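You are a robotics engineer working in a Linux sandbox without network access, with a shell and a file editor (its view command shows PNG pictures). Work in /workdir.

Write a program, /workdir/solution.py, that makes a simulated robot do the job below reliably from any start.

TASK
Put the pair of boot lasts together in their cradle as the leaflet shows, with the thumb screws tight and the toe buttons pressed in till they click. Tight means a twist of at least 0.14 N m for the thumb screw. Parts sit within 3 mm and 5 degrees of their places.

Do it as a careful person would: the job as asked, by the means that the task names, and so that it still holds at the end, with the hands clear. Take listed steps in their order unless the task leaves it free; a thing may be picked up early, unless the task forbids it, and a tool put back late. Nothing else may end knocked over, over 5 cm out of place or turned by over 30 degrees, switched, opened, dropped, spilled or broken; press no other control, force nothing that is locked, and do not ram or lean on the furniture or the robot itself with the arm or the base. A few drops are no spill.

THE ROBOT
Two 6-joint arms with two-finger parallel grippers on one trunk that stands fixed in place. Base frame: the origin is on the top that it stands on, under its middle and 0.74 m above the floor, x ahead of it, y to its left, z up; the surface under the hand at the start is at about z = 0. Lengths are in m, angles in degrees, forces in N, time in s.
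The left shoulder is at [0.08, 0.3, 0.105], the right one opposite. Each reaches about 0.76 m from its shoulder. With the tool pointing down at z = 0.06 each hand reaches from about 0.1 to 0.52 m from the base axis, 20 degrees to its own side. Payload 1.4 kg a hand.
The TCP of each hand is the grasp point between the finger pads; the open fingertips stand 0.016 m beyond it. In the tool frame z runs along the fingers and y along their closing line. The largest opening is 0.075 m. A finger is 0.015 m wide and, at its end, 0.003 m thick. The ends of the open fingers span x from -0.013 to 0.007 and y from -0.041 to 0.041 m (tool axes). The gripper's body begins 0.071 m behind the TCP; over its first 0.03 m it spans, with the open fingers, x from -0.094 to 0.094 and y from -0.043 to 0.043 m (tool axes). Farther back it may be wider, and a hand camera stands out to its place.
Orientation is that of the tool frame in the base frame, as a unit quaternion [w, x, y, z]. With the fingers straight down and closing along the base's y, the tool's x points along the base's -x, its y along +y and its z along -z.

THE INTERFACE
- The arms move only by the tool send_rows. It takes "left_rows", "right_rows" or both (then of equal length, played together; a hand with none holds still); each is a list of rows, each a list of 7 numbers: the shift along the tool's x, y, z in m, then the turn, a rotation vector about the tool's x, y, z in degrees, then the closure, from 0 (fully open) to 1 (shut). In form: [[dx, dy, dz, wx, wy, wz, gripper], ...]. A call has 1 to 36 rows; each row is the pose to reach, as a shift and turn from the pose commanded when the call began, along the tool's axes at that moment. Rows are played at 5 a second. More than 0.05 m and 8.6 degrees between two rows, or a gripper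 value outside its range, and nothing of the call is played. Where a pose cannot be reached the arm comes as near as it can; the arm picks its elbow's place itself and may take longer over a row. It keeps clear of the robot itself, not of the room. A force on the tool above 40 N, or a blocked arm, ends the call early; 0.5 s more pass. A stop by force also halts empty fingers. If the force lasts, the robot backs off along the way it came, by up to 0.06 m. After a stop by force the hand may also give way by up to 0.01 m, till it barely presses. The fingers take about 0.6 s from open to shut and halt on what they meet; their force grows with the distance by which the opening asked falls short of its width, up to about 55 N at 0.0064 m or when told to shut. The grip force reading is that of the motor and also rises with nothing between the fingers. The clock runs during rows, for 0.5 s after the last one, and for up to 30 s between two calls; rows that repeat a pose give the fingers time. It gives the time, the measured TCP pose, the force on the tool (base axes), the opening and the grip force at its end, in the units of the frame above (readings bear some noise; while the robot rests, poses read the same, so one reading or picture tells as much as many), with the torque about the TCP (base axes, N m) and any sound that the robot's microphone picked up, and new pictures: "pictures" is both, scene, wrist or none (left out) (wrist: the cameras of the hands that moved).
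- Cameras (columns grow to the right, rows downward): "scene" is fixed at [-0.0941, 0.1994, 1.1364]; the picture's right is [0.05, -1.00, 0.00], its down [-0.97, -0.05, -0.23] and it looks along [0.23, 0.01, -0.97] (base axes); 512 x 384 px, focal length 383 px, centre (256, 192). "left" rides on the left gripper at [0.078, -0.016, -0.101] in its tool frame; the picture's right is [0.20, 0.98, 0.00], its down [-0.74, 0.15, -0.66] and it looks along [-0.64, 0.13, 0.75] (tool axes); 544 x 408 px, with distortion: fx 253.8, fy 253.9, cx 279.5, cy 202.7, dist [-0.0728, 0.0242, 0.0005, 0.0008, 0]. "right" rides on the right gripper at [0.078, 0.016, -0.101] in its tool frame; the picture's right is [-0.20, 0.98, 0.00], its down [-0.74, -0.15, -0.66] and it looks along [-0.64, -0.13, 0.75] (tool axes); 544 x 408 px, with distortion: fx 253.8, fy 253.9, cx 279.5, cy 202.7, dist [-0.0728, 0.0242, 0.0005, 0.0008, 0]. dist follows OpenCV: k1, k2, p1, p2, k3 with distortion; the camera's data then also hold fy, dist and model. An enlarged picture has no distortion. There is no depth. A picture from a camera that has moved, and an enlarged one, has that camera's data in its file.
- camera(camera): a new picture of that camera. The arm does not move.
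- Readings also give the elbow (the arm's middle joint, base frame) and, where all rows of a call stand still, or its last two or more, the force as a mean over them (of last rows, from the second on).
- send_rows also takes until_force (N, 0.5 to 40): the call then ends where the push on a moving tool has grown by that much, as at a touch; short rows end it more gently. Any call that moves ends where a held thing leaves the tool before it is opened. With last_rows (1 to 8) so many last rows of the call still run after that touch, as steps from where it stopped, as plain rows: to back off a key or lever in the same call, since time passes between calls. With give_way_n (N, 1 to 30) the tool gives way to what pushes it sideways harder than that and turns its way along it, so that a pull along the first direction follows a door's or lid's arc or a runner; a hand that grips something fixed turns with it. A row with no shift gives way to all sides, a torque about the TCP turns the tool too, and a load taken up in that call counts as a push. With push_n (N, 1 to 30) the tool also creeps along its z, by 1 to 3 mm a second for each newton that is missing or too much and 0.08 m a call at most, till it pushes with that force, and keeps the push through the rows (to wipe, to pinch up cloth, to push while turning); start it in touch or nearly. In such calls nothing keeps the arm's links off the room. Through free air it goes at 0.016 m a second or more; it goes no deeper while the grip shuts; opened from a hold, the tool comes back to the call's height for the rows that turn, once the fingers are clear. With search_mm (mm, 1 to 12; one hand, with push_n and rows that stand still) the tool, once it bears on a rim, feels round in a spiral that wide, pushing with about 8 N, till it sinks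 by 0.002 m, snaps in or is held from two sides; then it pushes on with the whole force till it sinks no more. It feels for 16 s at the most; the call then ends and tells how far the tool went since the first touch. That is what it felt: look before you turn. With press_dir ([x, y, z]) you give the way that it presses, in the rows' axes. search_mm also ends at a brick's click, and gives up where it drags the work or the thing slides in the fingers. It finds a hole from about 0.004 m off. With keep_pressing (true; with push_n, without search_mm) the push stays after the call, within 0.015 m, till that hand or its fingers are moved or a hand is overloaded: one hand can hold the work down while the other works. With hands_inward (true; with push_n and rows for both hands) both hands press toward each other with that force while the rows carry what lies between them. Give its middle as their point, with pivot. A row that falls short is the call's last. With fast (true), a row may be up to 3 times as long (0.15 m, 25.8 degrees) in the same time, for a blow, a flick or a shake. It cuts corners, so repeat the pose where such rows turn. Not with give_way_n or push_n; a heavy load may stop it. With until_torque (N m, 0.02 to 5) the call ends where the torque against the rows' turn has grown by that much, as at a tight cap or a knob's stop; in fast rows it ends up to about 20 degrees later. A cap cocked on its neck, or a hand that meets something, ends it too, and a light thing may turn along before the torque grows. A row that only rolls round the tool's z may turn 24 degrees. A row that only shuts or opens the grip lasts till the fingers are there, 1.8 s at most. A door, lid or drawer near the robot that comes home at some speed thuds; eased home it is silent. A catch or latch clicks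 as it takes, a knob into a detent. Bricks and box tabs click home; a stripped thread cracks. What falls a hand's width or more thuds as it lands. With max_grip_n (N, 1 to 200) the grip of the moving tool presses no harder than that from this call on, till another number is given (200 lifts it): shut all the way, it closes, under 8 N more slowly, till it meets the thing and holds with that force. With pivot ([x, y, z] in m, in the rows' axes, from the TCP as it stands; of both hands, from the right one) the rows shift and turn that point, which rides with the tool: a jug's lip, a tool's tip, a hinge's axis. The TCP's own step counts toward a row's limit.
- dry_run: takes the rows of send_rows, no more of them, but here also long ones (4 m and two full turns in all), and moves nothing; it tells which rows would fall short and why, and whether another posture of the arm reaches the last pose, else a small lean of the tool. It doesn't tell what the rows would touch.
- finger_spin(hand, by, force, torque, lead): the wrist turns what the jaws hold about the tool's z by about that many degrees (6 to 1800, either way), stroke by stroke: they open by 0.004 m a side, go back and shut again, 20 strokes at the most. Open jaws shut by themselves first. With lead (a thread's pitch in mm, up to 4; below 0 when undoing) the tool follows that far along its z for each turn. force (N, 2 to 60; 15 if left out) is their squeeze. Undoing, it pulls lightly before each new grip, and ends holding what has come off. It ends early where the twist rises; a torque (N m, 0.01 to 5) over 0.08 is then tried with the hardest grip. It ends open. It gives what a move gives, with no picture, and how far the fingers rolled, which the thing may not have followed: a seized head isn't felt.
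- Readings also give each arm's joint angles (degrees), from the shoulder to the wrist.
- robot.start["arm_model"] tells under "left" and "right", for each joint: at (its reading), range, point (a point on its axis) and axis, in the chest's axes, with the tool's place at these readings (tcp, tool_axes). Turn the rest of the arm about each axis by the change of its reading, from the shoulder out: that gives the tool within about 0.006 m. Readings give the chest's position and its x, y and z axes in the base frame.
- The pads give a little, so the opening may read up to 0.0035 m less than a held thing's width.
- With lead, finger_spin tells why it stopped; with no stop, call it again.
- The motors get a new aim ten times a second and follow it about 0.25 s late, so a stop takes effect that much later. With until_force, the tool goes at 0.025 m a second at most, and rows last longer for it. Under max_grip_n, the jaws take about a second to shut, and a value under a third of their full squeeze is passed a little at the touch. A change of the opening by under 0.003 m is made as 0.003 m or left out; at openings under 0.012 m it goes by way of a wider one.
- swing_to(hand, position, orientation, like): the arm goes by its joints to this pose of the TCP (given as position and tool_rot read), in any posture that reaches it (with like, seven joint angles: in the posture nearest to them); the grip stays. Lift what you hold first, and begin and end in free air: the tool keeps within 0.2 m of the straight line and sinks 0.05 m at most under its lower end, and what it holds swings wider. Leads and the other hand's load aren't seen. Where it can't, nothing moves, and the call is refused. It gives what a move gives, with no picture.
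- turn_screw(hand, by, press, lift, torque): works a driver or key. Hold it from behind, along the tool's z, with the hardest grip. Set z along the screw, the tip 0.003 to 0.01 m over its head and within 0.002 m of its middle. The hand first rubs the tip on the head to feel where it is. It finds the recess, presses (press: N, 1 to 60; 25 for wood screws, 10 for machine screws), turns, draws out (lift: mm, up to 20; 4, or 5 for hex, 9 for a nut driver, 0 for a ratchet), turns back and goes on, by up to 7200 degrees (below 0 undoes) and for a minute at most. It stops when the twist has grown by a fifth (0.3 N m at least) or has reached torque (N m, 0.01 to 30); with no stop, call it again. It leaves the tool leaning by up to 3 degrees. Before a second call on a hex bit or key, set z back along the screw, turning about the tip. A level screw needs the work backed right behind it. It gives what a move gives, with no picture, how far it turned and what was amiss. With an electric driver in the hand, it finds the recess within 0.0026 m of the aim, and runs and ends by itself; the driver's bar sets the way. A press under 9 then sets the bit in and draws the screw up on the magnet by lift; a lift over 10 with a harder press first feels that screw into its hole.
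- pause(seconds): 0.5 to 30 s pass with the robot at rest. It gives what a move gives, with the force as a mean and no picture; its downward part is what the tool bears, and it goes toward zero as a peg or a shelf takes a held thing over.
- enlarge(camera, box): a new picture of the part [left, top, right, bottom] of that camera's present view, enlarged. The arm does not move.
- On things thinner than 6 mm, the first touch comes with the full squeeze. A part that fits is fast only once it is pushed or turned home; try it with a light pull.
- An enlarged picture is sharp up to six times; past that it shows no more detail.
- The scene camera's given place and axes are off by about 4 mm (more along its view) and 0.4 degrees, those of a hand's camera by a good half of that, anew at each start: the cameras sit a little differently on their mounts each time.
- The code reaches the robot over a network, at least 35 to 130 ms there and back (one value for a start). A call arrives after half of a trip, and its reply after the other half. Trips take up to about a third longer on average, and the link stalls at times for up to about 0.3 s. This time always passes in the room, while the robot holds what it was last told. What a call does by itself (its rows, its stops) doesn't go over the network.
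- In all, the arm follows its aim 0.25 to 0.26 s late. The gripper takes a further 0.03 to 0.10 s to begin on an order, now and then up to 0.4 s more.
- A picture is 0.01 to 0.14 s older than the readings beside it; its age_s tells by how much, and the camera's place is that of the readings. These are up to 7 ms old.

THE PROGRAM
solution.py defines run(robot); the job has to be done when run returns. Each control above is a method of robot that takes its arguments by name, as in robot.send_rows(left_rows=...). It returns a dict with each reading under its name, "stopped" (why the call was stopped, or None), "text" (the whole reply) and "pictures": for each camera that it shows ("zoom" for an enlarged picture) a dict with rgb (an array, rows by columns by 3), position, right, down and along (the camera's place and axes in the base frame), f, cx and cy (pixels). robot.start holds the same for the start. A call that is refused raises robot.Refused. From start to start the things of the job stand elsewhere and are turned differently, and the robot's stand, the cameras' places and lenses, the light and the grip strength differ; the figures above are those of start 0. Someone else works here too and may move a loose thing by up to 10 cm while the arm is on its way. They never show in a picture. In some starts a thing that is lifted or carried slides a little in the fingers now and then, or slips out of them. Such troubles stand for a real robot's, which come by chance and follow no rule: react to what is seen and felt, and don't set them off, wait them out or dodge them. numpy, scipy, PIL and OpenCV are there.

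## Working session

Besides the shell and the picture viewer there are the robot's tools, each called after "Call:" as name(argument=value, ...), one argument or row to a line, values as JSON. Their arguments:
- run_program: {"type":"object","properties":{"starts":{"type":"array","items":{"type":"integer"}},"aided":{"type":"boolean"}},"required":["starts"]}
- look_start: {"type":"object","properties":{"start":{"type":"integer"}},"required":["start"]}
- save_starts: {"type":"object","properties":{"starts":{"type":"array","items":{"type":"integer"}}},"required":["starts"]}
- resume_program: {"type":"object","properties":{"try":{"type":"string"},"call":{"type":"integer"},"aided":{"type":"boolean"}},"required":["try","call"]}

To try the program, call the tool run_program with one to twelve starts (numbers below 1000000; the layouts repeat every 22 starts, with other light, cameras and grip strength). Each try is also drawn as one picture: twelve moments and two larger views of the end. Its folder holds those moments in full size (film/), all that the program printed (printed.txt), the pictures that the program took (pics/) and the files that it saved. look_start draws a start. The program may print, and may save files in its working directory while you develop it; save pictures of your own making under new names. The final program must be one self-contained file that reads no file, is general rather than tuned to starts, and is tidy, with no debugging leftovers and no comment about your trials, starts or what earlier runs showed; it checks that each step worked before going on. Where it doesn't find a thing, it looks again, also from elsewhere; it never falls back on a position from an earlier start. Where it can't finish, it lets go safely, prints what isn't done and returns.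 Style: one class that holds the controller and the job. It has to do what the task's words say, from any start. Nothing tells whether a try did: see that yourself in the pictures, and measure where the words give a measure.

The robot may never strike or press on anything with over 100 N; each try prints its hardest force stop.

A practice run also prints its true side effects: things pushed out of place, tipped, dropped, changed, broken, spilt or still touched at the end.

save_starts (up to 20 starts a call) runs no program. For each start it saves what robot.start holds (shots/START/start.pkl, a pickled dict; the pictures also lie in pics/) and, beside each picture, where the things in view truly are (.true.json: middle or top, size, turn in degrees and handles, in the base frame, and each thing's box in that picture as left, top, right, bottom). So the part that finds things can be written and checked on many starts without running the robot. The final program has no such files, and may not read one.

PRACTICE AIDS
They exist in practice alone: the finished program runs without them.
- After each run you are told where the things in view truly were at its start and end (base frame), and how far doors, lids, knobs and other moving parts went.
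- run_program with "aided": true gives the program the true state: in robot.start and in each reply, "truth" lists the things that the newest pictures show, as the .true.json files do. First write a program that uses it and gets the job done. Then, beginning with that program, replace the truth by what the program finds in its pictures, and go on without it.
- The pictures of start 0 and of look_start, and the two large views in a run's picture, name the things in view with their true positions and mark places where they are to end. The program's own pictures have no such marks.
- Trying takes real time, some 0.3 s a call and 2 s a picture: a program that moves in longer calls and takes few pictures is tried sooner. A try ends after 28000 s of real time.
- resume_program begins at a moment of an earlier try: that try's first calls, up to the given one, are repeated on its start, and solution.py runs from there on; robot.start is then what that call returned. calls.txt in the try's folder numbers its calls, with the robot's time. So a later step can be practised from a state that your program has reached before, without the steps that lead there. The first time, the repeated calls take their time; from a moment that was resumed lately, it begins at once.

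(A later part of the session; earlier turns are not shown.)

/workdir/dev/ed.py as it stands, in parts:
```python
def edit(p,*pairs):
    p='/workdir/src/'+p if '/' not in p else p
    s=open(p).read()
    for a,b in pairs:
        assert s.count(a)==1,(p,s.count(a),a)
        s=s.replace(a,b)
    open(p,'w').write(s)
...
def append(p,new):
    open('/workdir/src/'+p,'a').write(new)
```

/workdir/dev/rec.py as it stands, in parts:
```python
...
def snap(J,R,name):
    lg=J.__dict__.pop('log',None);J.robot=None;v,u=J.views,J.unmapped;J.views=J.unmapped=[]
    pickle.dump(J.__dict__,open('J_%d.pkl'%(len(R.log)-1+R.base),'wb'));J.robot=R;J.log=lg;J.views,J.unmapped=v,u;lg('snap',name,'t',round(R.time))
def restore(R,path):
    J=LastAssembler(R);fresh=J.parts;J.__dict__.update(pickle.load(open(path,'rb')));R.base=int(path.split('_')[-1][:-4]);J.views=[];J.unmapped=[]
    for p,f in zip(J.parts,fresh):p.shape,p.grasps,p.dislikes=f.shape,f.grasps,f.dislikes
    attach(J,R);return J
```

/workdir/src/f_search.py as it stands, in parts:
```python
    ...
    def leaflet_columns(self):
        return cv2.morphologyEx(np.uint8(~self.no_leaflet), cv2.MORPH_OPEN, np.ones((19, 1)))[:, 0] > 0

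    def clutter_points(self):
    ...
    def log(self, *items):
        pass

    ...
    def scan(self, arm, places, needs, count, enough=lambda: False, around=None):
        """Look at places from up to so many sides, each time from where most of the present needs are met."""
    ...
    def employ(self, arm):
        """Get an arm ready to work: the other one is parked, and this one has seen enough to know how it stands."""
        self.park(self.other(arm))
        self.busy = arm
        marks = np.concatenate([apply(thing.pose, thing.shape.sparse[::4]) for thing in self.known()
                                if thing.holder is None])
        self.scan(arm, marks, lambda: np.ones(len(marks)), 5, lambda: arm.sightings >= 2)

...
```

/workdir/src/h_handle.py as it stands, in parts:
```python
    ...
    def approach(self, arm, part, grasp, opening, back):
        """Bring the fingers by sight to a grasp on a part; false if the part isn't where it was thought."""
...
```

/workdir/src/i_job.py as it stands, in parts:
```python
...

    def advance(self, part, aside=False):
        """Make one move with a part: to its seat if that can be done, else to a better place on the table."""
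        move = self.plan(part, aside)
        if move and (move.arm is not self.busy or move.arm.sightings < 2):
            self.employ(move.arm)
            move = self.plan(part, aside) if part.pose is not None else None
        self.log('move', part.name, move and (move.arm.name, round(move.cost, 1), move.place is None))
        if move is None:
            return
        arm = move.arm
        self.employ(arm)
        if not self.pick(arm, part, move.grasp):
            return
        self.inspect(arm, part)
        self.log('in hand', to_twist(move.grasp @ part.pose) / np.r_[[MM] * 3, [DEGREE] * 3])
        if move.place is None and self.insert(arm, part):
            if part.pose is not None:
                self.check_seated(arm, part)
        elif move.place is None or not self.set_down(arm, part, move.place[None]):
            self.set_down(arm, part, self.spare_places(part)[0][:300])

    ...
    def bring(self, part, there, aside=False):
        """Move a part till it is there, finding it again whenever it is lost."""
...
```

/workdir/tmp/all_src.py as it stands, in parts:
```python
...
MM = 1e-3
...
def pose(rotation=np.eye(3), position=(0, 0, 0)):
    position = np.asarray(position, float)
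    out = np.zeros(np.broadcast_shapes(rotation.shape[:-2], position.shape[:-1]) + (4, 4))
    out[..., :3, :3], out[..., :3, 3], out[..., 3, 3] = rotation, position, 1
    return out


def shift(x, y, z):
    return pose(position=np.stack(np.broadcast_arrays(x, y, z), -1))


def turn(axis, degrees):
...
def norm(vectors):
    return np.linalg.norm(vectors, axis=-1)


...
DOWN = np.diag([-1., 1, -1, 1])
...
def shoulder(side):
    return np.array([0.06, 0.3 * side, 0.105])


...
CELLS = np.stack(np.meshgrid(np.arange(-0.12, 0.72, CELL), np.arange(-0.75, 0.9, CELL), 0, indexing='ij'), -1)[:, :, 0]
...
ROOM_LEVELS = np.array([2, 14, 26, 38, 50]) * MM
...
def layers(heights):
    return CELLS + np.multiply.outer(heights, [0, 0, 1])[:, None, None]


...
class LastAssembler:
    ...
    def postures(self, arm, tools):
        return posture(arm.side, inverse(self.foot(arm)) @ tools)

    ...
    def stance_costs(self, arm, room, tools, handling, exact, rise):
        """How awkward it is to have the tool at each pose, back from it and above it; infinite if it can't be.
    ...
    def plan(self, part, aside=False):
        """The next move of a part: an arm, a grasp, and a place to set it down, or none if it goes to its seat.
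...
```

```bash
cd /workdir; cat dev/rec.py dev/lib.py dev/x3.py dev/x4.py dev/t7.py dev/t9.py dev/v.py dev/ed.py dev/mock.py dev/tm2.py dev/mk.sh dev/lay.py
```

```text
import pickle, time
np.set_printoptions(precision=3,suppress=True,linewidth=170)
class Rec:
    "logs all calls"
    def __init__(s,robot):
        s.r=robot;s.start=robot.start;s.Refused=robot.Refused;s.log=[];s.tag='';s.truth={};s.lines=[];s.base=0;s.time=0;s.add('start',{},robot.start)
    def add(s,n,kw,r):
        for th in r.get('truth') or []:
            key=[k for k,t in s.truth.items() if t['name']==th['name'] and (np.linalg.norm(np.subtract(t['centre'],th['centre']))<.01 or th['name'] not in('thumb screw','steel thimble','leaflet','black tread block'))]
            s.truth[key[0] if key else len(s.truth)]=th
        e=dict(r);e['call']=n;e['kw']=kw;e['tag']=s.tag;e.pop('arm_model',None)
        e['pictures']={k:{**p,'rgb':cv2.imencode('.png',p['rgb'])[1]} for k,p in (r.get('pictures') or {}).items()}
        s.log.append(e);s.time=r.get('time',s.time)
    def __getattr__(s,n):
        def f(**kw):
            r=getattr(s.r,n)(**kw);s.add(n,kw,r)
            if r.get('stopped') or 'out of reach' in r['text']:print('STOP',len(s.log)-1,s.tag,r.get('stopped'),[l[:150] for l in r['text'].split('\n') if 'reach' in l][:1])
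            return r
        return f
    def save(s): pickle.dump((s.log,list(s.truth.values())),open('log.pkl','wb'));open('lines.txt','w').write('\n'.join(s.lines)+'\n')
def run(robot):
    R=Rec(robot)
    try: go(R)
    finally: R.save()
def fmt(a):
    if isinstance(a,np.ndarray):return '['+' '.join('%.1f'%x if abs(a).max()>1.5 else '%.2f'%x if abs(a).max()>.03 else '%.4f'%x for x in a.ravel())+']'
    if isinstance(a,(float,np.floating)):return '%.3g'%a
    if isinstance(a,(tuple,list)):return '('+' '.join(map(fmt,a))+')'
    return str(a)
def attach(J,R,quiet=()):
    def log(*a):
        line='%d %s'%(len(R.log)-1+R.base,' '.join(map(fmt,a)));R.lines.append(line)
    J.log=log;J.robot=R
def snap(J,R,name):
    lg=J.__dict__.pop('log',None);J.robot=None;v,u=J.views,J.unmapped;J.views=J.unmapped=[]
    pickle.dump(J.__dict__,open('J_%d.pkl'%(len(R.log)-1+R.base),'wb'));J.robot=R;J.log=lg;J.views,J.unmapped=v,u;lg('snap',name,'t',round(R.time))
def restore(R,path):
    J=LastAssembler(R);fresh=J.parts;J.__dict__.update(pickle.load(open(path,'rb')));R.base=int(path.split('_')[-1][:-4]);J.views=[];J.unmapped=[]
    for p,f in zip(J.parts,fresh):p.shape,p.grasps,p.dislikes=f.shape,f.grasps,f.dislikes
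    attach(J,R);return J
import glob,sys,pickle,time,os
sys.path.insert(0,'/workdir')
from tools_montage import montage
_src=''.join(open(f).read() for f in sorted(glob.glob('/workdir/src/[a-w]_*.py')))
open('/workdir/tmp/all_src.py','w').write(_src)
exec(compile(_src,'/workdir/tmp/all_src.py','exec'))
np.set_printoptions(precision=3,suppress=True,linewidth=170)
class Fake:
    def __init__(s,st): s.start=st
def show(view,fits,sc=1.5,gamma=.8):
    im=cv2.resize((255*(view.rgb[...,::-1]/255.)**gamma).astype(np.uint8),None,fx=sc,fy=sc,interpolation=cv2.INTER_CUBIC)
    for f in fits:
        if f is None:continue
        U=(project(view,apply(f.place,f.points))+.5)*sc-.5
        for u,m in zip(U,f.matched):
            if abs(u).max()<3000:cv2.circle(im,tuple(np.round(u*16).astype(int).tolist()),12,(0,255,255) if m>.4 else (0,0,255),-1,cv2.LINE_AA,4)
        cv2.putText(im,'%.2f'%f.share,tuple(np.median(U,0).astype(int).tolist()),0,.5,(255,0,255),2)
    return im
KINDS={'forepart':'fore','heel part':'heel','instep block':'instep'}
def truth_pose(J,th):
    "-> thing,pose for green parts"
    n=th['name'].split(' ',1)
    if n[-1] not in KINDS:return None,None
    t=[p for p in J.parts if p.name==n[0]+' '+KINDS[n[1]]][0];P=t.shape.points;c=(P.min(0)+P.max(0))/2
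    return t,shift(*th['centre'])@turn(Z,th['yaw'])@shift(*-c)
def load(run):
    L,T=pickle.load(open(glob.glob(f'/workdir/runs/{run}*/log.pkl')[0] if '_' not in run else f'/workdir/runs/{run}/log.pkl','rb'))
    for e in L:
        for p in e['pictures'].values():p['rgb']=cv2.imdecode(p['rgb'],-1)
    return L,T
def report(J,T):
    out=['cradle %s sd %s wall %.3f'%(np.round(J.cradle.pose[:3,3]*1000),np.sqrt(np.diag(J.doubt)[J.cradle.slot[:2]]).round(4)*1000,J.wall)]
    for th in T:
        t,P=truth_pose(J,th)
        if t:out.append(t.name[0]+t.kind[0]+(' MISSING' if t.pose is None else ' %s %.1f'%(np.round((J.world_pose(t)[:3,3]-P[:3,3])*1000).astype(int),rotation_vector(inverse(P)@J.world_pose(t))[2]/DEGREE)))
    for p in J.parts[6:]:
        if p.pose is None:out.append(p.name+' MISSING');continue
        W=J.world_pose(p);z=np.array(PROFILES[p.kind])[:,1];c=apply(W,np.array([[0,0,(z.min()+z.max())/2*MM]]))[0]
        th=min([t for t in T if p.kind in t['name']] or T,key=lambda t:norm(t['centre']-c))
        out.append('%s%s %s tilt %d/%d'%(p.name[0],p.kind[0],np.round((c-th['centre'])*1000).astype(int),np.arccos(W[2,2].clip(-1,1))/DEGREE,th.get('tilt',0)))
    return '; '.join(out)
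def mapimg(J,sc=4):
    h=np.logical_and.accumulate(~J.clear).sum(0);im=cv2.applyColorMap((h*50).astype(np.uint8),cv2.COLORMAP_JET)
    c=J.clutter_points();c=c[(c[:,2]>.06)&(c[:,0]<J.far+.25)]
    if len(c):im[footprint(c)]=200
    im=cv2.resize(im,None,fx=sc,fy=sc,interpolation=0)
    for t in J.known():
        for u in ((apply(J.world_pose(t),t.shape.points)[:,:2]-CELLS[0,0,:2])/CELL*sc+sc/2).astype(int).tolist():cv2.circle(im,u[::-1],0,(60,90,140) if t.kind=='cradle' else (0,255,0) if t.kind in BLOCKS else (255,255,255),-1)
    return np.ascontiguousarray(im[::-1,::-1])
class Replay:
    "feeds logged pictures; a zoom is the logged one if it covers the box's middle, else an upscaled crop"
    def __init__(s,L): s.L=L;s.start=L[0];s.i=0
    def camera(s,camera): return s.L[s.i]
    def enlarge(s,camera,box):
        c=np.add(box[:2],box[2:])/2
        for e in s.L[s.i+1:]:
            if e['call']!='enlarge':break
            b=e['kw']['box']
            if norm(np.add(b[:2],b[2:])/2-c)<.15*(b[2]-b[0]):return e
        p=dict(s.L[s.i]['pictures'][camera]);v=make_view(p);x0,y0,x1,y1=box;k=544/(x1-x0)
        p.pop('dist',0);p['rgb']=cv2.resize(v.rgb[y0:y1,x0:x1],(544,int(round((y1-y0)*k))),interpolation=cv2.INTER_CUBIC);p['f']*=k;p['cx']=(p['cx']-x0)*k;p['cy']=(p['cy']-y0)*k
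        return {'pictures':{'zoom':p}}
def replay(L,hook=None,log=None,end=None,prep=None):
    R=Replay(L);J=LastAssembler(R)
    if log:J.log=log
    if prep:prep(J)
    for i,e in enumerate(L[1:end],1):
        R.i=i
        if 'left_opening' in e:J.note(e)
        elif e['call']=='camera':
            v=J.observe({'scene':J.scene,'left':J.arms[0],'right':J.arms[1]}[e['kw']['camera']]);v.i=i
            if hook:hook(J,v,e)
    return J
def loadJ(path):
    J=LastAssembler(Fake(pickle.load(open('/workdir/shots/0/start.pkl','rb'))));fresh=J.parts;J.__dict__.update(pickle.load(open('/workdir/runs/'+path,'rb')))
    for p,f in zip(J.parts,fresh):p.shape,p.grasps,p.dislikes=f.shape,f.grasps,f.dislikes
    return J
def angs(T):return 'tilt %d roll %d'%(np.degrees(np.arctan2(T[2,0],-T[2,2])),np.degrees(np.arcsin(T[2,1])))
def why(J,p,n=6,tools=None,rise=LIFT,arms=None):
    h=HANDLING[p.kind];room=J.room(without=p)
    if tools is None:tools=(spins_of(p,p.pose[None],15)[0][:,None]@p.grasps).reshape(-1,4,4)
    tools=tools[tools[:,2,2]<-.2]
    for arm in arms or J.arms:
        sp=hand_spheres(arm.side,h.opening*MM);needed=.5*MM+.035*np.r_[norm(sp[:,:3]-[0,0,.012]),[.3]*9]
        q=np.stack([J.postures(arm,t) for t in (tools,J.leaned(arm,tools@shift(0,0,-h.back*MM)),J.leaned(arm,shift(0,0,rise*MM)@tools))],1);s=J.within_limits(arm,q)
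        ok=np.flatnonzero(s.min(1)>-8)
        if not len(ok):print(arm.name,'unreachable');continue
        g=J.gaps(arm,q[ok],room,sp)-needed
        for j in np.argsort(-np.minimum(g.min((1,2))*1000,(s[ok].min(1)-3)))[:n]:
            k,i=np.unravel_index(g[j].argmin(),g[j].shape);c=J.arm_spheres(arm,q[ok[j],k],sp)[0][i]
            print(arm.name[0],angs(tools[ok[j]]),q[ok[j],0].round(),'spare',s[ok[j]].round(),'slack %.1f'%(g[j].min()*1000),'way',k,(sp[i]*1000).round() if i<len(sp) else 'link%d'%(i-len(sp)),'at',(c*1000).round(),'vs',(room.tree.data[room.tree.query(c)[1]]*1000).round())
def go(R):
    J=LastAssembler(R);attach(J,R)
    J.begin();snap(J,R,'survey');print('missing',[p.name for p in J.missing(COLOURS)],round(R.time))
    for p in J.known()[1:]:
        if J.in_the_way(p):print(p.name,'aside',J.bring(p,lambda:not J.in_the_way(p),True),round(R.time));snap(J,R,p.name+' aside')
    for p in J.parts[:2]:
        ok=J.bring(p,lambda:p.seated);print(p.name,ok,round(R.time));snap(J,R,p.name)
        if not ok:break
def go(R):
    J=restore(R,'/workdir/runs/014_start6/J_156.pkl')
    for p in J.parts[2:8]:
        ok=J.bring(p,lambda:p.seated);print(p.name,ok,round(R.time));snap(J,R,p.name)
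        if not ok:break
"plan offline from true places"
from lib import *
import json
def world(n):
    st=pickle.load(open(f'/workdir/shots/{n}/start.pkl','rb'));J=LastAssembler(Fake(st));T=json.load(open(f'/workdir/shots/{n}/pics/000_scene.true.json'))['things']
    cy={0:.28,4:.28,8:.28,10:.28,11:.28,12:.28,13:.28,1:.38,6:.38,16:.38,18:.38,5:.33,15:.33,3:.23,2:.18,14:.18,7:.13,17:.08,19:.08,9:.03}[n]
    cx=.285 if n in(3,5,7,15) else .335
    J.put(J.cradle,shift(cx,cy,0),1,1);J.far=cx+.148;J.wall=cy+.41;J.clear[:,(CELLS[:,0,0]>-.03)&(CELLS[:,0,0]<.64)]=True;J.clear[:,:,CELLS[0,:,1]>J.wall]=False;J.clear[:,:,CELLS[0,:,1]<cy-.42]=False
    J.no_leaflet[:]=abs(CELLS[0,:,1]-cy)>.2
    for th in T:
        t,P=truth_pose(J,th)
        if t:J.put(t,P,1,1)
        else:
            k=[k for k in PROFILES if k in th['name']]
            if k:
                p=J.missing(k)[0] if k[0]!='button' else J.pair('button')['blue' in th['name']]
                z=np.array(PROFILES[p.kind])[:,1];P=shift(*th['centre'])@turn(Z,th['yaw'])@turn(Y,th.get('tilt',0))@shift(0,0,-(z.min()+z.max())/2*MM);J.put(p,P,1,1)
            elif 'tread' in th['name']:
                pts=apply(shift(*th['centre'])@turn(Z,th['yaw']),grid(np.linspace(-.5,.5,30)*th['size'][0],np.linspace(-.5,.5,30)*th['size'][1],[0]));J.clear[:2]&=~footprint(pts)
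    for t in J.known():J.clear|=footprint(apply(t.pose,t.shape.points))
    return J
def tilt(T):return round(np.degrees(np.arctan2(T[2,0],-T[2,2])))
if __name__=='__main__':
  for n in eval(sys.argv[1]):
    J=world(n);out=[];t0=time.time()
    def do(p,aside=False):
        for k in range(3):
            m=J.plan(p,aside)
            if m is None:out.append(p.name+' NONE');break
            J.busy=m.arm
            out.append('%s%s:%s%.1f/%d%s'%(p.name[0],p.kind[0],m.arm.name[0],m.cost,tilt(p.pose@m.grasp),'' if m.place is None else '>'))
            if m.place is None:break
            p.pose=m.place
            if aside:return
        if not aside:p.pose=J.seat(p);p.seated=True
    for p in J.known()[1:]:
        if p.kind in PROFILES and J.support(apply(p.pose,p.shape.points)).max()>0:do(p,True)
    for p in J.parts:
        if p.pose is not None:do(p)
        else:p.pose=J.seat(p);p.seated=True
    print(n,' '.join(out),round(time.time()-t0),flush=True)
from lib import *
J=loadJ(sys.argv[1]);print('wall',J.wall)
for i in eval(sys.argv[2]):
    p=J.parts[i];print(p.name,p.pose is not None and (p.pose[:3,3]*1000).round(),p.pose is not None and p.pose[:3,2].round(2))
    if p.pose is not None:why(J,p)
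cv2.imwrite('/workdir/tmp/map.png',mapimg(J,5))
"v.py run calls : list calls, montage of their pictures"
from lib import *
L,T=load(sys.argv[1]);ims=[];lab=[];base=int(open(glob.glob(f'/workdir/runs/{sys.argv[1]}*/lines.txt')[0]).readline().split()[0]) if os.environ.get('B') is None else 0
base=int(os.environ.get('B',0))
for i in eval(sys.argv[2]):
    e=L[i-base]
    for p in e['pictures'].values():ims.append(p['rgb'][...,::-1].copy());lab.append(str(i))
    if 'left_opening' in e and not os.environ.get('Q'):
        h='right' if 'right_rows' in e['kw'] or e['kw'].get('hand')=='right' else 'left';r=e['kw'].get(h+'_rows',[])
        print(i,e['call'][:5],h[0],len(r),'t%.0f'%e['time'],(np.array(e[h+'_position'])*1000).round(1),'F',np.round(e[h+'_wrist_force']),'o%.1f g%.0f'%(e[h+'_opening']*1000,e[h+'_grip_force']),(e['stopped'] or '')[:60],e.get('sound',''))
if os.path.exists('/workdir/tmp/m.png'):os.remove('/workdir/tmp/m.png')
if ims:montage(ims,'/workdir/tmp/m.png',int(sys.argv[3]) if len(sys.argv)>3 else 4,float(sys.argv[4]) if len(sys.argv)>4 else .62,lab)
def edit(p,*pairs):
    p='/workdir/src/'+p if '/' not in p else p
    s=open(p).read()
    for a,b in pairs:
        assert s.count(a)==1,(p,s.count(a),a)
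        s=s.replace(a,b)
    open(p,'w').write(s)
def between(p,a,b,new):
    p='/workdir/src/'+p if '/' not in p else p
    s=open(p).read();i=s.index(a);j=s.index(b,i) if b else len(s);open(p,'w').write(s[:i]+new+s[j:])
def append(p,new):
    open('/workdir/src/'+p,'a').write(new)
"kinematic stand-in for the robot, to shake out coding errors"
from lib import *
class Mock:
    class Refused(Exception):pass
    def __init__(s,n):
        s.start=pickle.load(open(f'/workdir/shots/{n}/start.pkl','rb'));s.st=dict(s.start);s.n=0;s.rows=0
        s.T={h:tool_pose(sd,np.delete(s.st[h+'_joint angles'],2)) for h,sd in SIDES.items()}
        import json;s.st['truth']=s.start['truth']=json.load(open(f'/workdir/shots/{n}/pics/000_scene.true.json'))['things']
    def rep(s,p={}):
        for h,sd in SIDES.items():s.st[h+'_joint angles']=np.insert(posture(sd,s.T[h]),2,0).tolist()
        return {**s.st,'stopped':None,'text':'','pictures':p}
    def swing_to(s,hand,position,orientation,like):
        s.T[hand]=tool_pose(SIDES[hand],np.delete(like,2));return s.rep()
    def send_rows(s,**kw):
        for h in SIDES:
            if h+'_rows' in kw:
                r=np.array(kw[h+'_rows']);P=from_twist(np.c_[r[:,:3],r[:,3:6]*DEGREE]);d=to_twist(inverse(np.r_[np.eye(4)[None],P[:-1]])@P)
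                assert len(r)<=36 and norm(d[:,:3]).max()<.05 and norm(d[:,3:]).max()<8.6*DEGREE,(norm(d[:,:3]).max(),norm(d[:,3:]).max()/DEGREE)
                s.T[h]=s.T[h]@P[-1];s.rows+=len(r);s.st[h+'_opening']=.075*(1-r[-1,6])
        return s.rep()
    def pic(s,c):
        p=dict(s.start['pictures'][c])
        if c!='scene':C=s.T[c]@camera_mount(SIDES[c]);p.update(position=C[:3,3],right=C[:3,0],down=C[:3,1],along=C[:3,2])
        return p
    def camera(s,camera):return {'text':'','pictures':{camera:s.pic(camera)}}
    def enlarge(s,camera,box):return {'text':'','pictures':{'zoom':s.pic(camera)}}
"kinematic mock with perfect sight, to shake out coding errors in handling"
from t7 import *
from mock import Mock
exec(open('rec.py').read());os.chdir('/workdir/tmp')
n=int(sys.argv[1]);J=world(n);M=Mock(n);R=Rec(M);attach(J,R)
def obs(a):
    v=J.photograph(a);v.seen=[t.name for t in J.known()];a.sightings+=1;return v
J.observe=obs;J.track=lambda v,t:[x.name for x in t];rep=M.rep
def rep2(p={}):
    r=rep(p)
    for h in SIDES:r[h+'_opening']=max(r[h+'_opening'],.02)
    return r
M.rep=rep2
for a in J.arms:J.wake(a)
for p in J.known()[1:]:
    if J.in_the_way(p):print(p.name,'aside',J.bring(p,lambda:not J.in_the_way(p),True))
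for p in J.parts:
    if p.pose is not None:print(p.name,J.bring(p,lambda:p.seated))
snap(J,R,'x');print('\n'.join(R.lines[:30]),M.rows,len(R.log))
#!/bin/bash
cd /workdir; cat src/[a-w]_*.py dev/rec.py dev/$1 > solution.py; python3 -m py_compile solution.py
import json,glob,pickle,numpy as np
for s in range(20):
    st=pickle.load(open(f'/workdir/shots/{s}/start.pkl','rb'))
    T={}
    for f in glob.glob(f'/workdir/shots/{s}/pics/*.true.json'):
        j=json.load(open(f));j=j if isinstance(j,list) else j.get('things',j)
        for t in j:T[(t['name'],tuple(t['centre']))]=t
    ab={'left forepart':'LF','right forepart':'RF','left heel part':'LH','right heel part':'RH','left instep block':'LI','right instep block':'RI','thumb screw':'S','steel thimble':'T','red toe button':'Br','blue toe button':'Bb','leaflet':'leaf'}
    o=[]
    for (n,c),t in sorted(T.items()):
        if n in ab:o.append(f"{ab[n]}({c[0]*1e3:.0f},{c[1]*1e3:.0f}"+(f",{c[2]*1e3:.0f}" if ab[n][0] in 'STB' else '')+f"|{t.get('yaw')}"+(f"/{t.get('tilt')}" if ab[n][0] in 'STB' else '')+")")
    print(s,np.round(st['pictures']['scene']['position'],2),' '.join(o))
```

View /workdir/start0/pics/000_scene.png

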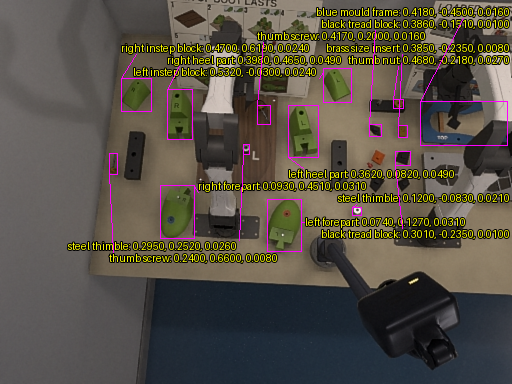

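```bash
cd /workdir; python3 dev/lay.py; ls runs/015_start6; cat runs/015_start6/lines.txt | grep -v '~' | head -70
```

```text
0 [-0.09  0.2   1.14] LF(74,127|-10.0) LH(362,82|-168.0) LI(532,-30|-150.0) RF(93,451|162.0) RH(398,465|-177.0) RI(470,619|145.0) T(120,-83,21|-118.0/0) T(295,252,26|95.0/0) S(240,660,8|4.0/81) S(417,200,16|-149.0/89)
1 [-0.31  0.34  1.44] Bb(113,598,7|23.0/90) leaf(597,-350|-90.0) leaf(600,382|-91.0) LF(196,188|-10.0) LH(372,179|175.0) LI(487,79|-166.0) RF(243,569|167.0) RH(417,574|177.0) RI(426,694|-167.0) T(113,422,21|-69.0/0) T(141,93,21|-92.0/0) S(123,695,7|117.0/81) S(264,58,36|55.0/8)
2 [ 0.06 -0.63  0.7 ] Bb(339,538,7|-114.0/90) LF(252,-20|-177.0) LH(417,-14|-177.0) LI(509,-109|177.0) Br(250,-202,7|97.0/90) RF(221,396|170.0) RH(417,374|177.0) RI(523,487|-165.0) T(156,65,21|162.0/0) T(292,124,26|80.0/0) S(72,174,8|28.0/81) S(106,-125,7|-179.0/81)
3 [-0.27 -0.5   0.72] leaf(547,230|-90.0) LF(202,30|-177.0) LH(367,36|-177.0) LI(392,-60|-174.0) Br(290,-130,7|-118.0/90) RF(54,485|-157.0) RH(302,415|-179.0) RI(349,571|-157.0) T(124,187,21|-165.0/0) T(128,257,21|18.0/0) S(54,96,7|145.0/81) S(450,508,8|106.0/81)
4 [-0.09  0.31  1.1 ] Bb(307,416,10|-147.0/180) LF(188,103|-37.0) LH(417,86|-177.0) LI(456,-57|-178.0) Br(217,-110,7|79.0/90) RF(114,487|59.0) RH(376,471|-160.0) RI(455,619|176.0) T(129,611,21|-69.0/0) T(316,70,21|-19.0/0) S(305,559,7|57.0/81) S(405,159,15|-61.0/97)
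5 [-0.26 -0.48  0.81] leaf(547,-400|-90.0) LF(81,127|-16.0) LH(354,172|-173.0) LI(363,-6|-178.0) Br(271,261,12|-97.0/90) RF(136,527|41.0) RH(360,506|165.0) RI(377,649|179.0) T(249,299,26|-6.0/0) T(451,24,21|-115.0/0) S(221,201,14|-52.0/95) S(495,587,8|-155.0/81)
6 [-0.1   0.04  0.63] leaf(597,-350|-90.0) leaf(597,380|-90.0) LF(213,202|168.0) LH(417,186|-177.0) LI(474,83|-170.0) RF(206,569|-28.0) RH(406,566|-176.0) RI(467,672|150.0) T(372,9,21|-143.0/0) T(422,752,21|13.0/0) S(63,102,8|-160.0/81) S(330,751,7|67.0/81)
7 [-0.49 -0.69  0.93] LF(202,-70|-177.0) LH(367,-64|-177.0) LI(398,-198|-154.0) Br(222,65,12|26.0/90) RF(211,329|-79.0) RH(367,324|177.0) RI(440,447|165.0) T(-15,308,21|127.0/0) T(98,74,21|-66.0/0) S(52,-103,7|173.0/81) S(157,210,15|141.0/89)
8 [0.04 0.2  1.13] Bb(332,282,19|152.0/90) LF(232,102|40.0) LH(417,86|-177.0) LI(436,-65|176.0) Br(322,-126,7|-113.0/90) RF(195,475|26.0) RH(414,467|174.0) RI(498,579|-178.0) T(139,671,21|-114.0/0) T(391,150,21|-2.0/0) S(235,236,15|174.0/87)
9 [ 0.03 -0.5   0.91] Bb(139,187,7|-92.0/90) LF(229,-182|128.0) LH(403,-149|-178.0) LI(519,-285|152.0) Br(450,-25,12|147.0/90) RF(254,265|-1.0) RH(417,224|177.0) RI(487,340|-179.0) T(115,92,21|33.0/0) T(368,73,26|53.0/0) S(101,-36,7|-151.0/81) S(198,170,8|-142.0/81)
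10 [-0.34  0.23  1.41] Bb(142,616,7|-179.0/90) LF(246,98|45.0) LH(417,86|-177.0) LI(457,-54|159.0) Br(421,146,7|106.0/90) RF(174,487|165.0) RH(417,474|177.0) RI(471,595|-159.0) T(111,105,21|77.0/0) T(390,646,21|116.0/0) S(205,657,8|127.0/81) S(389,209,16|-74.0/89)
11 [-0.27  0.19  1.42] Bb(306,360,12|113.0/90) LF(252,80|-177.0) LH(417,86|-177.0) LI(467,-43|-173.0) Br(374,150,7|-43.0/90) RF(67,556|-45.0) RH(307,453|-178.0) RI(413,558|-173.0) T(184,479,21|153.0/0) T(341,235,26|-139.0/0) S(74,135,7|164.0/81) S(442,639,8|-19.0/81)
12 [-0.16  0.42  1.45] Bb(229,340,12|91.0/90) LF(125,116|176.0) LH(391,79|12.0) LI(401,-71|169.0) Br(511,-23,7|-166.0/90) RF(123,505|-146.0) RH(341,450|9.0) RI(498,610|-156.0) T(157,-29,21|-90.0/0) T(178,319,21|21.0/0) S(251,212,14|-140.0/85) S(381,335,16|-102.0/89)
13 [-0.21 -0.46  0.83] Bb(166,261,7|178.0/90) LF(169,80|3.0) LH(381,95|-17.0) LI(469,-38|176.0) Br(212,217,12|-150.0/90) RF(183,500|-5.0) RH(378,464|172.0) RI(427,564|-174.0) T(387,-93,21|126.0/0) T(573,615,21|1.0/0) S(220,-80,7|-151.0/81) S(577,540,7|-53.0/81)
14 [ 0.03 -0.46  0.86] Bb(227,223,12|-97.0/90) LF(202,-7|-41.0) LH(387,-1|175.0) LI(400,-105|-177.0) Br(217,170,19|-38.0/90) RF(208,391|153.0) RH(417,374|177.0) RI(496,500|-175.0) T(288,222,26|93.0/0) S(262,575,7|-99.0/81)
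15 [-0.32 -0.55  0.71] leaf(547,-400|-90.0) leaf(547,330|-90.0) LF(112,165|176.0) LH(367,136|-177.0) LI(388,8|-163.0) Br(174,-21,7|-132.0/90) RF(40,477|72.0) RH(335,516|-23.0) T(-19,636,21|62.0/0) T(57,76,21|-69.0/0) S(268,-41,8|-34.0/81) S(345,372,16|-137.0/89)
16 [-0.37 -0.78  1.48] Bb(525,621,7|85.0/90) leaf(588,373|-92.0) leaf(597,-350|-90.0) LF(210,197|26.0) LH(395,172|-171.0) LI(422,64|174.0) RF(74,455|145.0) RH(392,544|163.0) T(300,769,21|156.0/0) T(341,10,21|-46.0/0) S(409,339,13|-4.0/81)
17 [-0.17 -0.43  0.88] Bb(122,145,7|46.0/90) LF(184,-116|71.0) LH(411,-105|-179.0) LI(427,-194|-176.0) Br(521,-241,7|137.0/90) RF(244,296|172.0) RH(417,274|177.0) RI(531,380|-173.0) T(92,77,21|4.0/0) T(143,188,21|81.0/0) S(68,-102,7|100.0/81) S(230,470,8|41.0/81)
18 [-0.67 -0.97  1.06] leaf(587,473|-87.0) leaf(597,-350|-90.0) LF(213,212|177.0) LH(417,186|-177.0) LI(407,60|-179.0) Br(513,104,7|123.0/90) RF(99,524|60.0) RH(381,583|-174.0) T(237,94,21|-127.0/0) S(105,723,8|44.0/81) S(597,112,8|-142.0/81)
19 [-0.39 -0.57  0.32] Bb(246,124,12|179.0/90) LF(212,-135|-156.0) LH(399,-103|-172.0) LI(477,-212|-164.0) Br(484,-280,7|88.0/90) RF(213,256|-163.0) RH(417,274|177.0) RI(443,379|-174.0) T(372,-184,21|-134.0/0) T(441,448,21|62.0/0) S(331,45,16|59.0/89)
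J_180.pkl
J_210.pkl
J_239.pkl
calls.txt
film
film.png
lines.txt
log.pkl
pics
printed.txt
solution.py
156 move left heel (left 0.4 True)
163 closed left heel 0.0584 [-0.0005 0.0001 -0.0005 0.0016 -0.0006 -0.0022]
165 in hand [-0.84 -0.12 0.70 0.04 0.25 -0.20]
167 aim left heel True 12.6
171 aim left heel True 0.5
172 aim left heel True 0.6
173 stage (0 0 43) [-0.6 -0.3 44.6 0.0 0.1 0.1]
174 stage (0 0 28) [-0.7 0.1 28.8 -0.0 -0.1 -0.1]
175 stage (0 0 11) [-0.6 -0.5 9.3 0.0 -0.0 0.0]
176 stage (0 0 -2) [-0.74 -0.08 0.19 0.00 0.19 -0.06]
180 seated? left heel [0.18 -0.08 -0.25 0.28 -0.27 -0.36]
180 snap left heel t 329
180 move right heel (left 0.5 True)
183 right thimble [0.42 0.75 0.04] 0.56 1
187 closed right heel 0.0584 [0.0008 -0.0006 0.0006 -0.0019 0.0033 0.0046]
189 in hand [0.4 -0.5 1.6 -0.3 0.5 0.2]
191 aim right heel True 14.2
195 aim right heel True 1.1
199 aim right heel True 1.1
203 stage (0 0 43) [-0.9 0.2 41.9 0.0 0.1 0.2]
204 stage (0 0 28) [-0.0 -0.2 28.7 -0.0 0.2 -0.1]
205 stage (0 0 11) [-0.5 0.0 10.8 0.0 0.1 0.1]
206 stage (0 0 -2) [-0.55 -0.37 0.85 -0.02 0.17 0.15]
210 seated? right heel [0.12 0.04 0.22 0.21 -0.29 -0.12]
210 snap right heel t 368
210 move left instep (left 1.6 True)
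219 closed left instep 0.0538 [0.0020 -0.0000 -0.0020 -0.0032 -0.0019 -0.0035]
221 in hand [3.0 -0.3 -0.9 0.0 -0.3 -0.4]
223 aim left instep True 25.4
227 aim left instep True 5.8
231 aim left instep True 0.7
232 aim left instep True 0.6
233 stage (-1 0 13) [0.7 0.5 12.2 0.1 -0.0 -0.1]
234 stage (-0.5 0 5) [0.1 -0.1 5.7 0.1 0.0 -0.1]
235 stage (0 0 -2) [-0.20 0.22 0.51 0.05 0.21 -0.20]
239 seated? left instep [1.7 0.3 1.1 -0.6 0.1 -0.6]
239 snap left instep t 407
239 move right instep None
239 move right instep None
239 move right instep None
239 move right instep None
239 move right instep None
239 move right instep None
239 move right instep None
239 snap right instep t 407
```

```bash
cd /workdir/dev; cat > e7.py <<'EOF'
from ed import *
edit('f_search.py',("""        return cv2.morphologyEx(np.uint8(~self.no_leaflet), cv2.MORPH_OPEN, np.ones((19, 1)))[:, 0] > 0
""","""        possible = ~self.no_leaflet & (CELLS[0, :, 1] < self.wall)
        return cv2.morphologyEx(np.uint8(possible), cv2.MORPH_OPEN, np.ones((19, 1)))[:, 0] > 0
"""))
edit('i_job.py',("""    def advance(self, part, aside=False):
        \"\"\"Make one move with a part: to its seat if that can be done, else to a better place on the table.\"\"\"
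        move = self.plan(part, aside)
""","""    def look_round(self, part):
        \"\"\"Look from close by at whatever seems to hem a part in.\"\"\"
        spot = part.pose[:3, 3].copy()
        near = layers(ROOM_LEVELS)[:, norm(CELLS[..., :2] - spot[:2]) < 0.13].reshape(-1, 3)
        arm = min(self.arms, key=lambda arm: norm(shoulder(arm.side) - spot) + 0.1 * (arm is not self.busy))
        self.employ(arm)
        self.scan(arm, near, lambda: 0.02 + ~self.clear[:, norm(CELLS[..., :2] - spot[:2]) < 0.13].ravel(), 4, around=spot)

    def advance(self, part, aside=False):
        \"\"\"Make one move with a part: to its seat if that can be done, else to a better place on the table.\"\"\"
        move = self.plan(part, aside)
        if move is None or move.cost > 12:
            self.look_round(part)
            move = self.plan(part, aside) if part.pose is not None else None
"""))
append('h_handle.py','''
    def stand_over(self, part, spot, sweep, opening):
        """Bring a hand, pointing down, to have a seated part's origin at a spot in its frame; gives the arm or None.

        The hand gets a heading from which it can roll through the sweep.
        """
        room, handling = self.room(without=part), Record(opening=opening, back=25)
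        grasps = turn(Z, np.arange(0, 360, 10)) @ DOWN @ shift(*np.negative(spot) * MM)
        tools = (pose(position=part.pose[:3, 3]) @ grasps)[:, None] @ turn(Z, sweep)
        costs = np.array([self.stance_costs(arm, room, tools, handling, 0, 0).max(1) + 0.7 * (arm is not self.busy)
                          for arm in self.arms])
        if not np.isfinite(costs.min()):
            return None
        arm, heading = np.unravel_index(costs.argmin(), costs.shape)
        arm, part.pose = self.arms[arm], pose(position=part.pose[:3, 3])
        self.employ(arm)
        self.log('over', part.name, arm.name, costs.min(), self.postures(arm, part.pose @ grasps[heading]))
        return arm if self.approach(arm, part, grasps[heading], opening, 40) else None
''')
EOF
python3 e7.py
cat > x4.py <<'EOF'
def go(R):
    J=restore(R,'/workdir/runs/015_start6/J_239.pkl')
    for p in J.parts[5:8]:
        ok=J.bring(p,lambda:p.seated);print(p.name,ok,round(R.time));snap(J,R,p.name)
        if not ok:break
EOF
./mk.sh x4.py
```

```text
(no output)
```

Call:
resume_program(
  try="015_start6",
  call=239,
)

```text
start 6: the program ran to its end; ended at 638 s after 131 calls; force stops 0; side effects: none; picture: runs/016_start6/film.png
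truly, at the start (base frame, m): left forepart middle [0.213, 0.202, 0.031], turned 168.0 degrees; left heel part middle [0.417, 0.186, 0.049], turned -177.0 degrees; left instep block middle [0.474, 0.083, 0.024], turned -170.0 degrees; steel thimble middle [0.372, 0.009, 0.021], turned -143.0 degrees; right forepart middle [0.206, 0.569, 0.031], turned -28.0 degrees; right heel part middle [0.406, 0.566, 0.049], turned -176.0 degrees; right instep block middle [0.467, 0.672, 0.024], turned 150.0 degrees; steel thimble middle [0.422, 0.752, 0.021], turned 13.0 degrees; thumb screw middle [0.063, 0.102, 0.008], turned -160.0 degrees; thumb screw middle [0.33, 0.751, 0.007], turned 67.0 degrees; blue mould frame middle [0.418, -0.35, 0.016], turned -90.0 degrees; brass size insert middle [0.385, -0.135, 0.008], turned -90.0 degrees; leaflet middle [0.597, -0.35, 0.133], turned -90.0 degrees; leaflet middle [0.597, 0.38, 0.133], turned -90.0 degrees; thumb nut middle [0.468, -0.118, 0.027], turned 90.0 degrees; black tread block middle [0.301, -0.135, 0.01], turned -97.0 degrees
truly, at the end (base frame, m): left forepart middle [0.277, 0.322, 0.036], turned 180.0 degrees; left heel part middle [0.401, 0.318, 0.054], turned -179.0 degrees; left instep block middle [0.34, 0.32, 0.079], turned -179.0 degrees; steel thimble middle [0.372, 0.009, 0.021], turned -143.0 degrees; right forepart middle [0.278, 0.439, 0.036], turned 180.0 degrees; right heel part middle [0.402, 0.442, 0.054], turned 180.0 degrees; right instep block middle [0.341, 0.44, 0.079], turned 179.0 degrees; thumb screw middle [0.063, 0.102, 0.008], turned -160.0 degrees; red toe button middle [0.097, -0.102, 0.007], turned -75.0 degrees; thumb screw middle [0.33, 0.751, 0.007], turned 67.0 degrees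; blue toe button middle [0.154, 0.736, 0.007], turned 130.0 degrees; thumb nut middle [0.468, -0.118, 0.027], turned 90.0 degrees; brass size insert middle [0.385, -0.135, 0.008], turned -90.0 degrees; black tread block middle [0.301, -0.135, 0.01], turned -97.0 degrees; guide pin middle [0.468, -0.058, 0.027], turned 90.0 degrees; black tread block middle [0.215, -0.136, 0.01], turned -56.0 degrees
right instep True 511
left screw False 637
```

```bash
cd /workdir; cat runs/016_start6/lines.txt | grep -v '~' | head -90; ls runs/016_start6
```

```text
248 move right instep (left 4.2 True)
257 closed right instep 0.0492 [0.0010 0.0005 -0.0029 0.0039 -0.0044 -0.0018]
259 in hand [2.6 -4.4 -5.4 -6.9 -1.0 0.9]
261 aim right instep True 25.4
265 aim right instep True 4.9
269 aim right instep True 0.8
272 aim right instep True 0.8
276 stage (-1 0 13) [-0.2 -0.0 12.3 0.1 -0.3 -0.0]
277 stage (-0.5 0 5) [-0.1 -0.2 5.5 0.0 -0.1 0.0]
278 stage (0 0 -2) [0.00 -0.14 0.29 0.02 -0.04 0.03]
282 seated? right instep [1.8 1.2 2.1 1.8 -3.1 -0.6]
282 move right instep (left 0.6 True)
288 closed right instep 0.0551 [0.0009 0.0007 -0.0002 0.0028 0.0016 0.0008]
290 in hand [-2.0 0.2 -1.2 0.2 3.2 0.5]
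292 aim right instep True 25
295 aim right instep True 5.7
299 aim right instep True 1.2
303 aim right instep True 1.8
307 stage (-1 0 13) [-0.9 -0.0 13.1 0.0 -0.1 0.1]
308 stage (-0.5 0 5) [-0.1 0.2 3.9 -0.0 -0.1 -0.1]
309 stage (0 0 -2) [-0.09 0.21 0.48 -0.09 0.03 -0.07]
313 seated? right instep [0.57 0.53 1.43 0.77 -1.43 -0.31]
313 snap right instep t 511
322 move left screw None
330 move left screw None
338 move left screw None
346 move left screw None
354 move left screw None
362 move left screw None
370 move left screw None
370 snap left screw t 637
J_313.pkl
J_370.pkl
calls.txt
film
film.png
lines.txt
log.pkl
pics
printed.txt
solution.py
```

View /workdir/runs/016_start6/film.png

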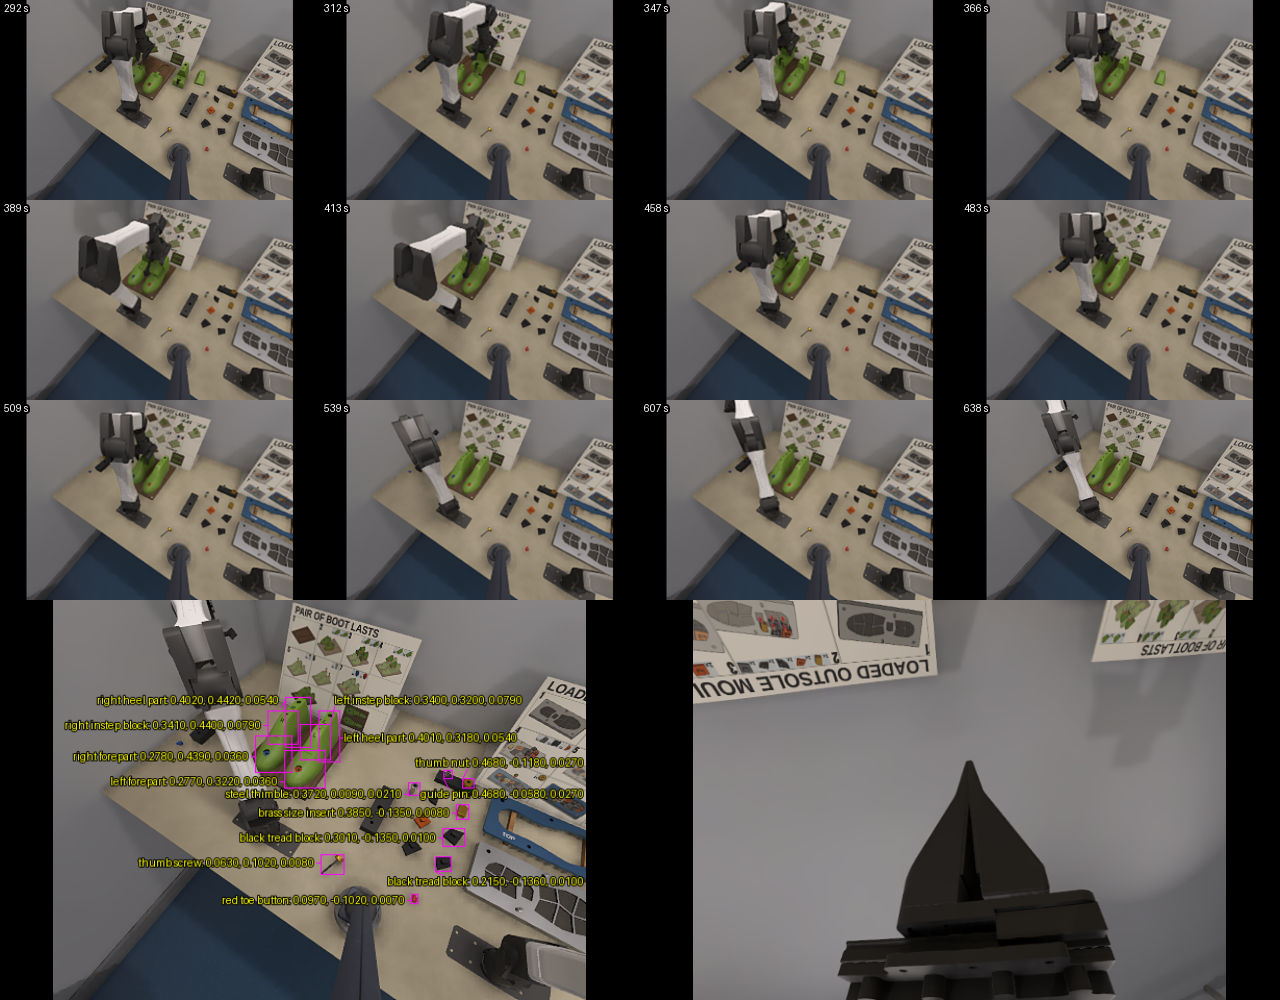

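```bash
cd /workdir/dev; export OMP_NUM_THREADS=1 OPENBLAS_NUM_THREADS=1; python3 t9.py 016_start6/J_370.pkl '[6,9,11]'
```

```text
wall 0.7980000000000014
left screw [305. 752.  11.] [-0.99 -0.09  0.14]
l tilt -14 roll 14 [-58.  42.  70.  48.  87. -56.] spare [41. 35. 31.] slack -0.7 way 0 [ -1. -25. -20.   8.] at [301. 719.  37.] vs [304. 714.  30.]
l tilt -6 roll 14 [-56.  48.  60.  56.  94. -54.] spare [33. 26. 22.] slack -1.5 way 0 [ -4. -28. -34.  11.] at [307. 713.  51.] vs [312. 706.  42.]
l tilt -14 roll 14 [-58.  43.  70.  47.  87. -56.] spare [41. 35. 32.] slack -1.8 way 0 [ -1. -25. -20.   8.] at [301. 720.  35.] vs [304. 714.  30.]
l tilt -21 roll 14 [-61.  38.  78.  40.  80. -58.] spare [48. 42. 39.] slack -1.9 way 0 [ -1. -25. -20.   8.] at [297. 719.  36.] vs [296. 714.  30.]
l tilt -14 roll 14 [-59.  43.  70.  47.  87. -57.] spare [42. 35. 32.] slack -2.2 way 0 [ -1. -25. -20.   8.] at [301. 720.  33.] vs [304. 714.  30.]
l tilt 0 roll 14 [-54.  55.  47.  66. 100. -52.] spare [22. 14.  9.] slack -2.3 way 0 [ -4. -28. -34.  11.] at [314. 713.  50.] vs [312. 706.  42.]
right unreachable
right thimble [423. 755.  38.] [-0. -0.  1.]
l tilt -52 roll 0 [-43.  43.  74.  21. 125.  32.] spare [52. 50. 52.] slack 18.8 way 0 [  85.  -16. -108.   21.] at [437. 608.  45.] vs [478. 570.  23.]
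l tilt -52 roll 0 [-46.  38.  85.   9. 112.  18.] spare [65. 63. 64.] slack 18.7 way 0 [  85.  -16. -108.   21.] at [399. 609.  45.] vs [462. 570.   0.]
l tilt -52 roll 0 [-43.  43.  74.  20. 125.  32.] spare [52. 50. 52.] slack 17.2 way 0 [  85.  -16. -108.   21.] at [437. 609.  44.] vs [478. 570.  23.]
l tilt -52 roll 0 [-46.  38.  84.   8. 112.  18.] spare [65. 63. 65.] slack 17.1 way 0 [  85.  -16. -108.   21.] at [399. 610.  44.] vs [462. 570.   0.]
l tilt -52 roll 0 [-43.  43.  74.  20. 125.  32.] spare [52. 50. 52.] slack 15.2 way 0 [  85.  -16. -108.   21.] at [437. 610.  42.] vs [470. 570.  12.]
l tilt -52 roll 0 [-46.  38.  84.   8. 112.  18.] spare [65. 63. 65.] slack 15.1 way 0 [  85.  -16. -108.   21.] at [399. 611.  42.] vs [462. 570.   0.]
right unreachable
right button [157. 736.   7.] [ 0.64 -0.77 -0.  ]
l tilt -30 roll 0 [-72.  30.  91.  42. 116.  54.] spare [47. 38. 37.] slack 1.9 way 0 [ 5. 14. 14.  2.] at [148. 725.   5.] vs [200. 714.   6.]
l tilt -37 roll 0 [-69.  28.  97.  35. 123.  55.] spare [54. 45. 45.] slack 1.5 way 0 [ 5. 14. 14.  2.] at [148. 725.   5.] vs [200. 714.   6.]
l tilt -45 roll 0 [-66.  26. 103.  27. 130.  55.] spare [47. 46. 47.] slack 1.2 way 0 [ 5. 14. 14.  2.] at [148. 725.   4.] vs [200. 714.   6.]
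l tilt -30 roll 0 [-72.  30.  91.  42. 115.  54.] spare [47. 39. 38.] slack -0.1 way 0 [ 5. 14. 14.  2.] at [148. 725.   3.] vs [200. 714.   6.]
l tilt -37 roll 0 [-69.  28.  97.  34. 122.  55.] spare [54. 46. 45.] slack -0.4 way 0 [ 5. 14. 14.  2.] at [147. 726.   3.] vs [200. 714.   6.]
l tilt -45 roll 0 [-67.  26. 103.  27. 130.  55.] spare [47. 46. 47.] slack -0.6 way 0 [ 5. 14. 14.  2.] at [147. 726.   2.] vs [200. 714.   6.]
right unreachable
```

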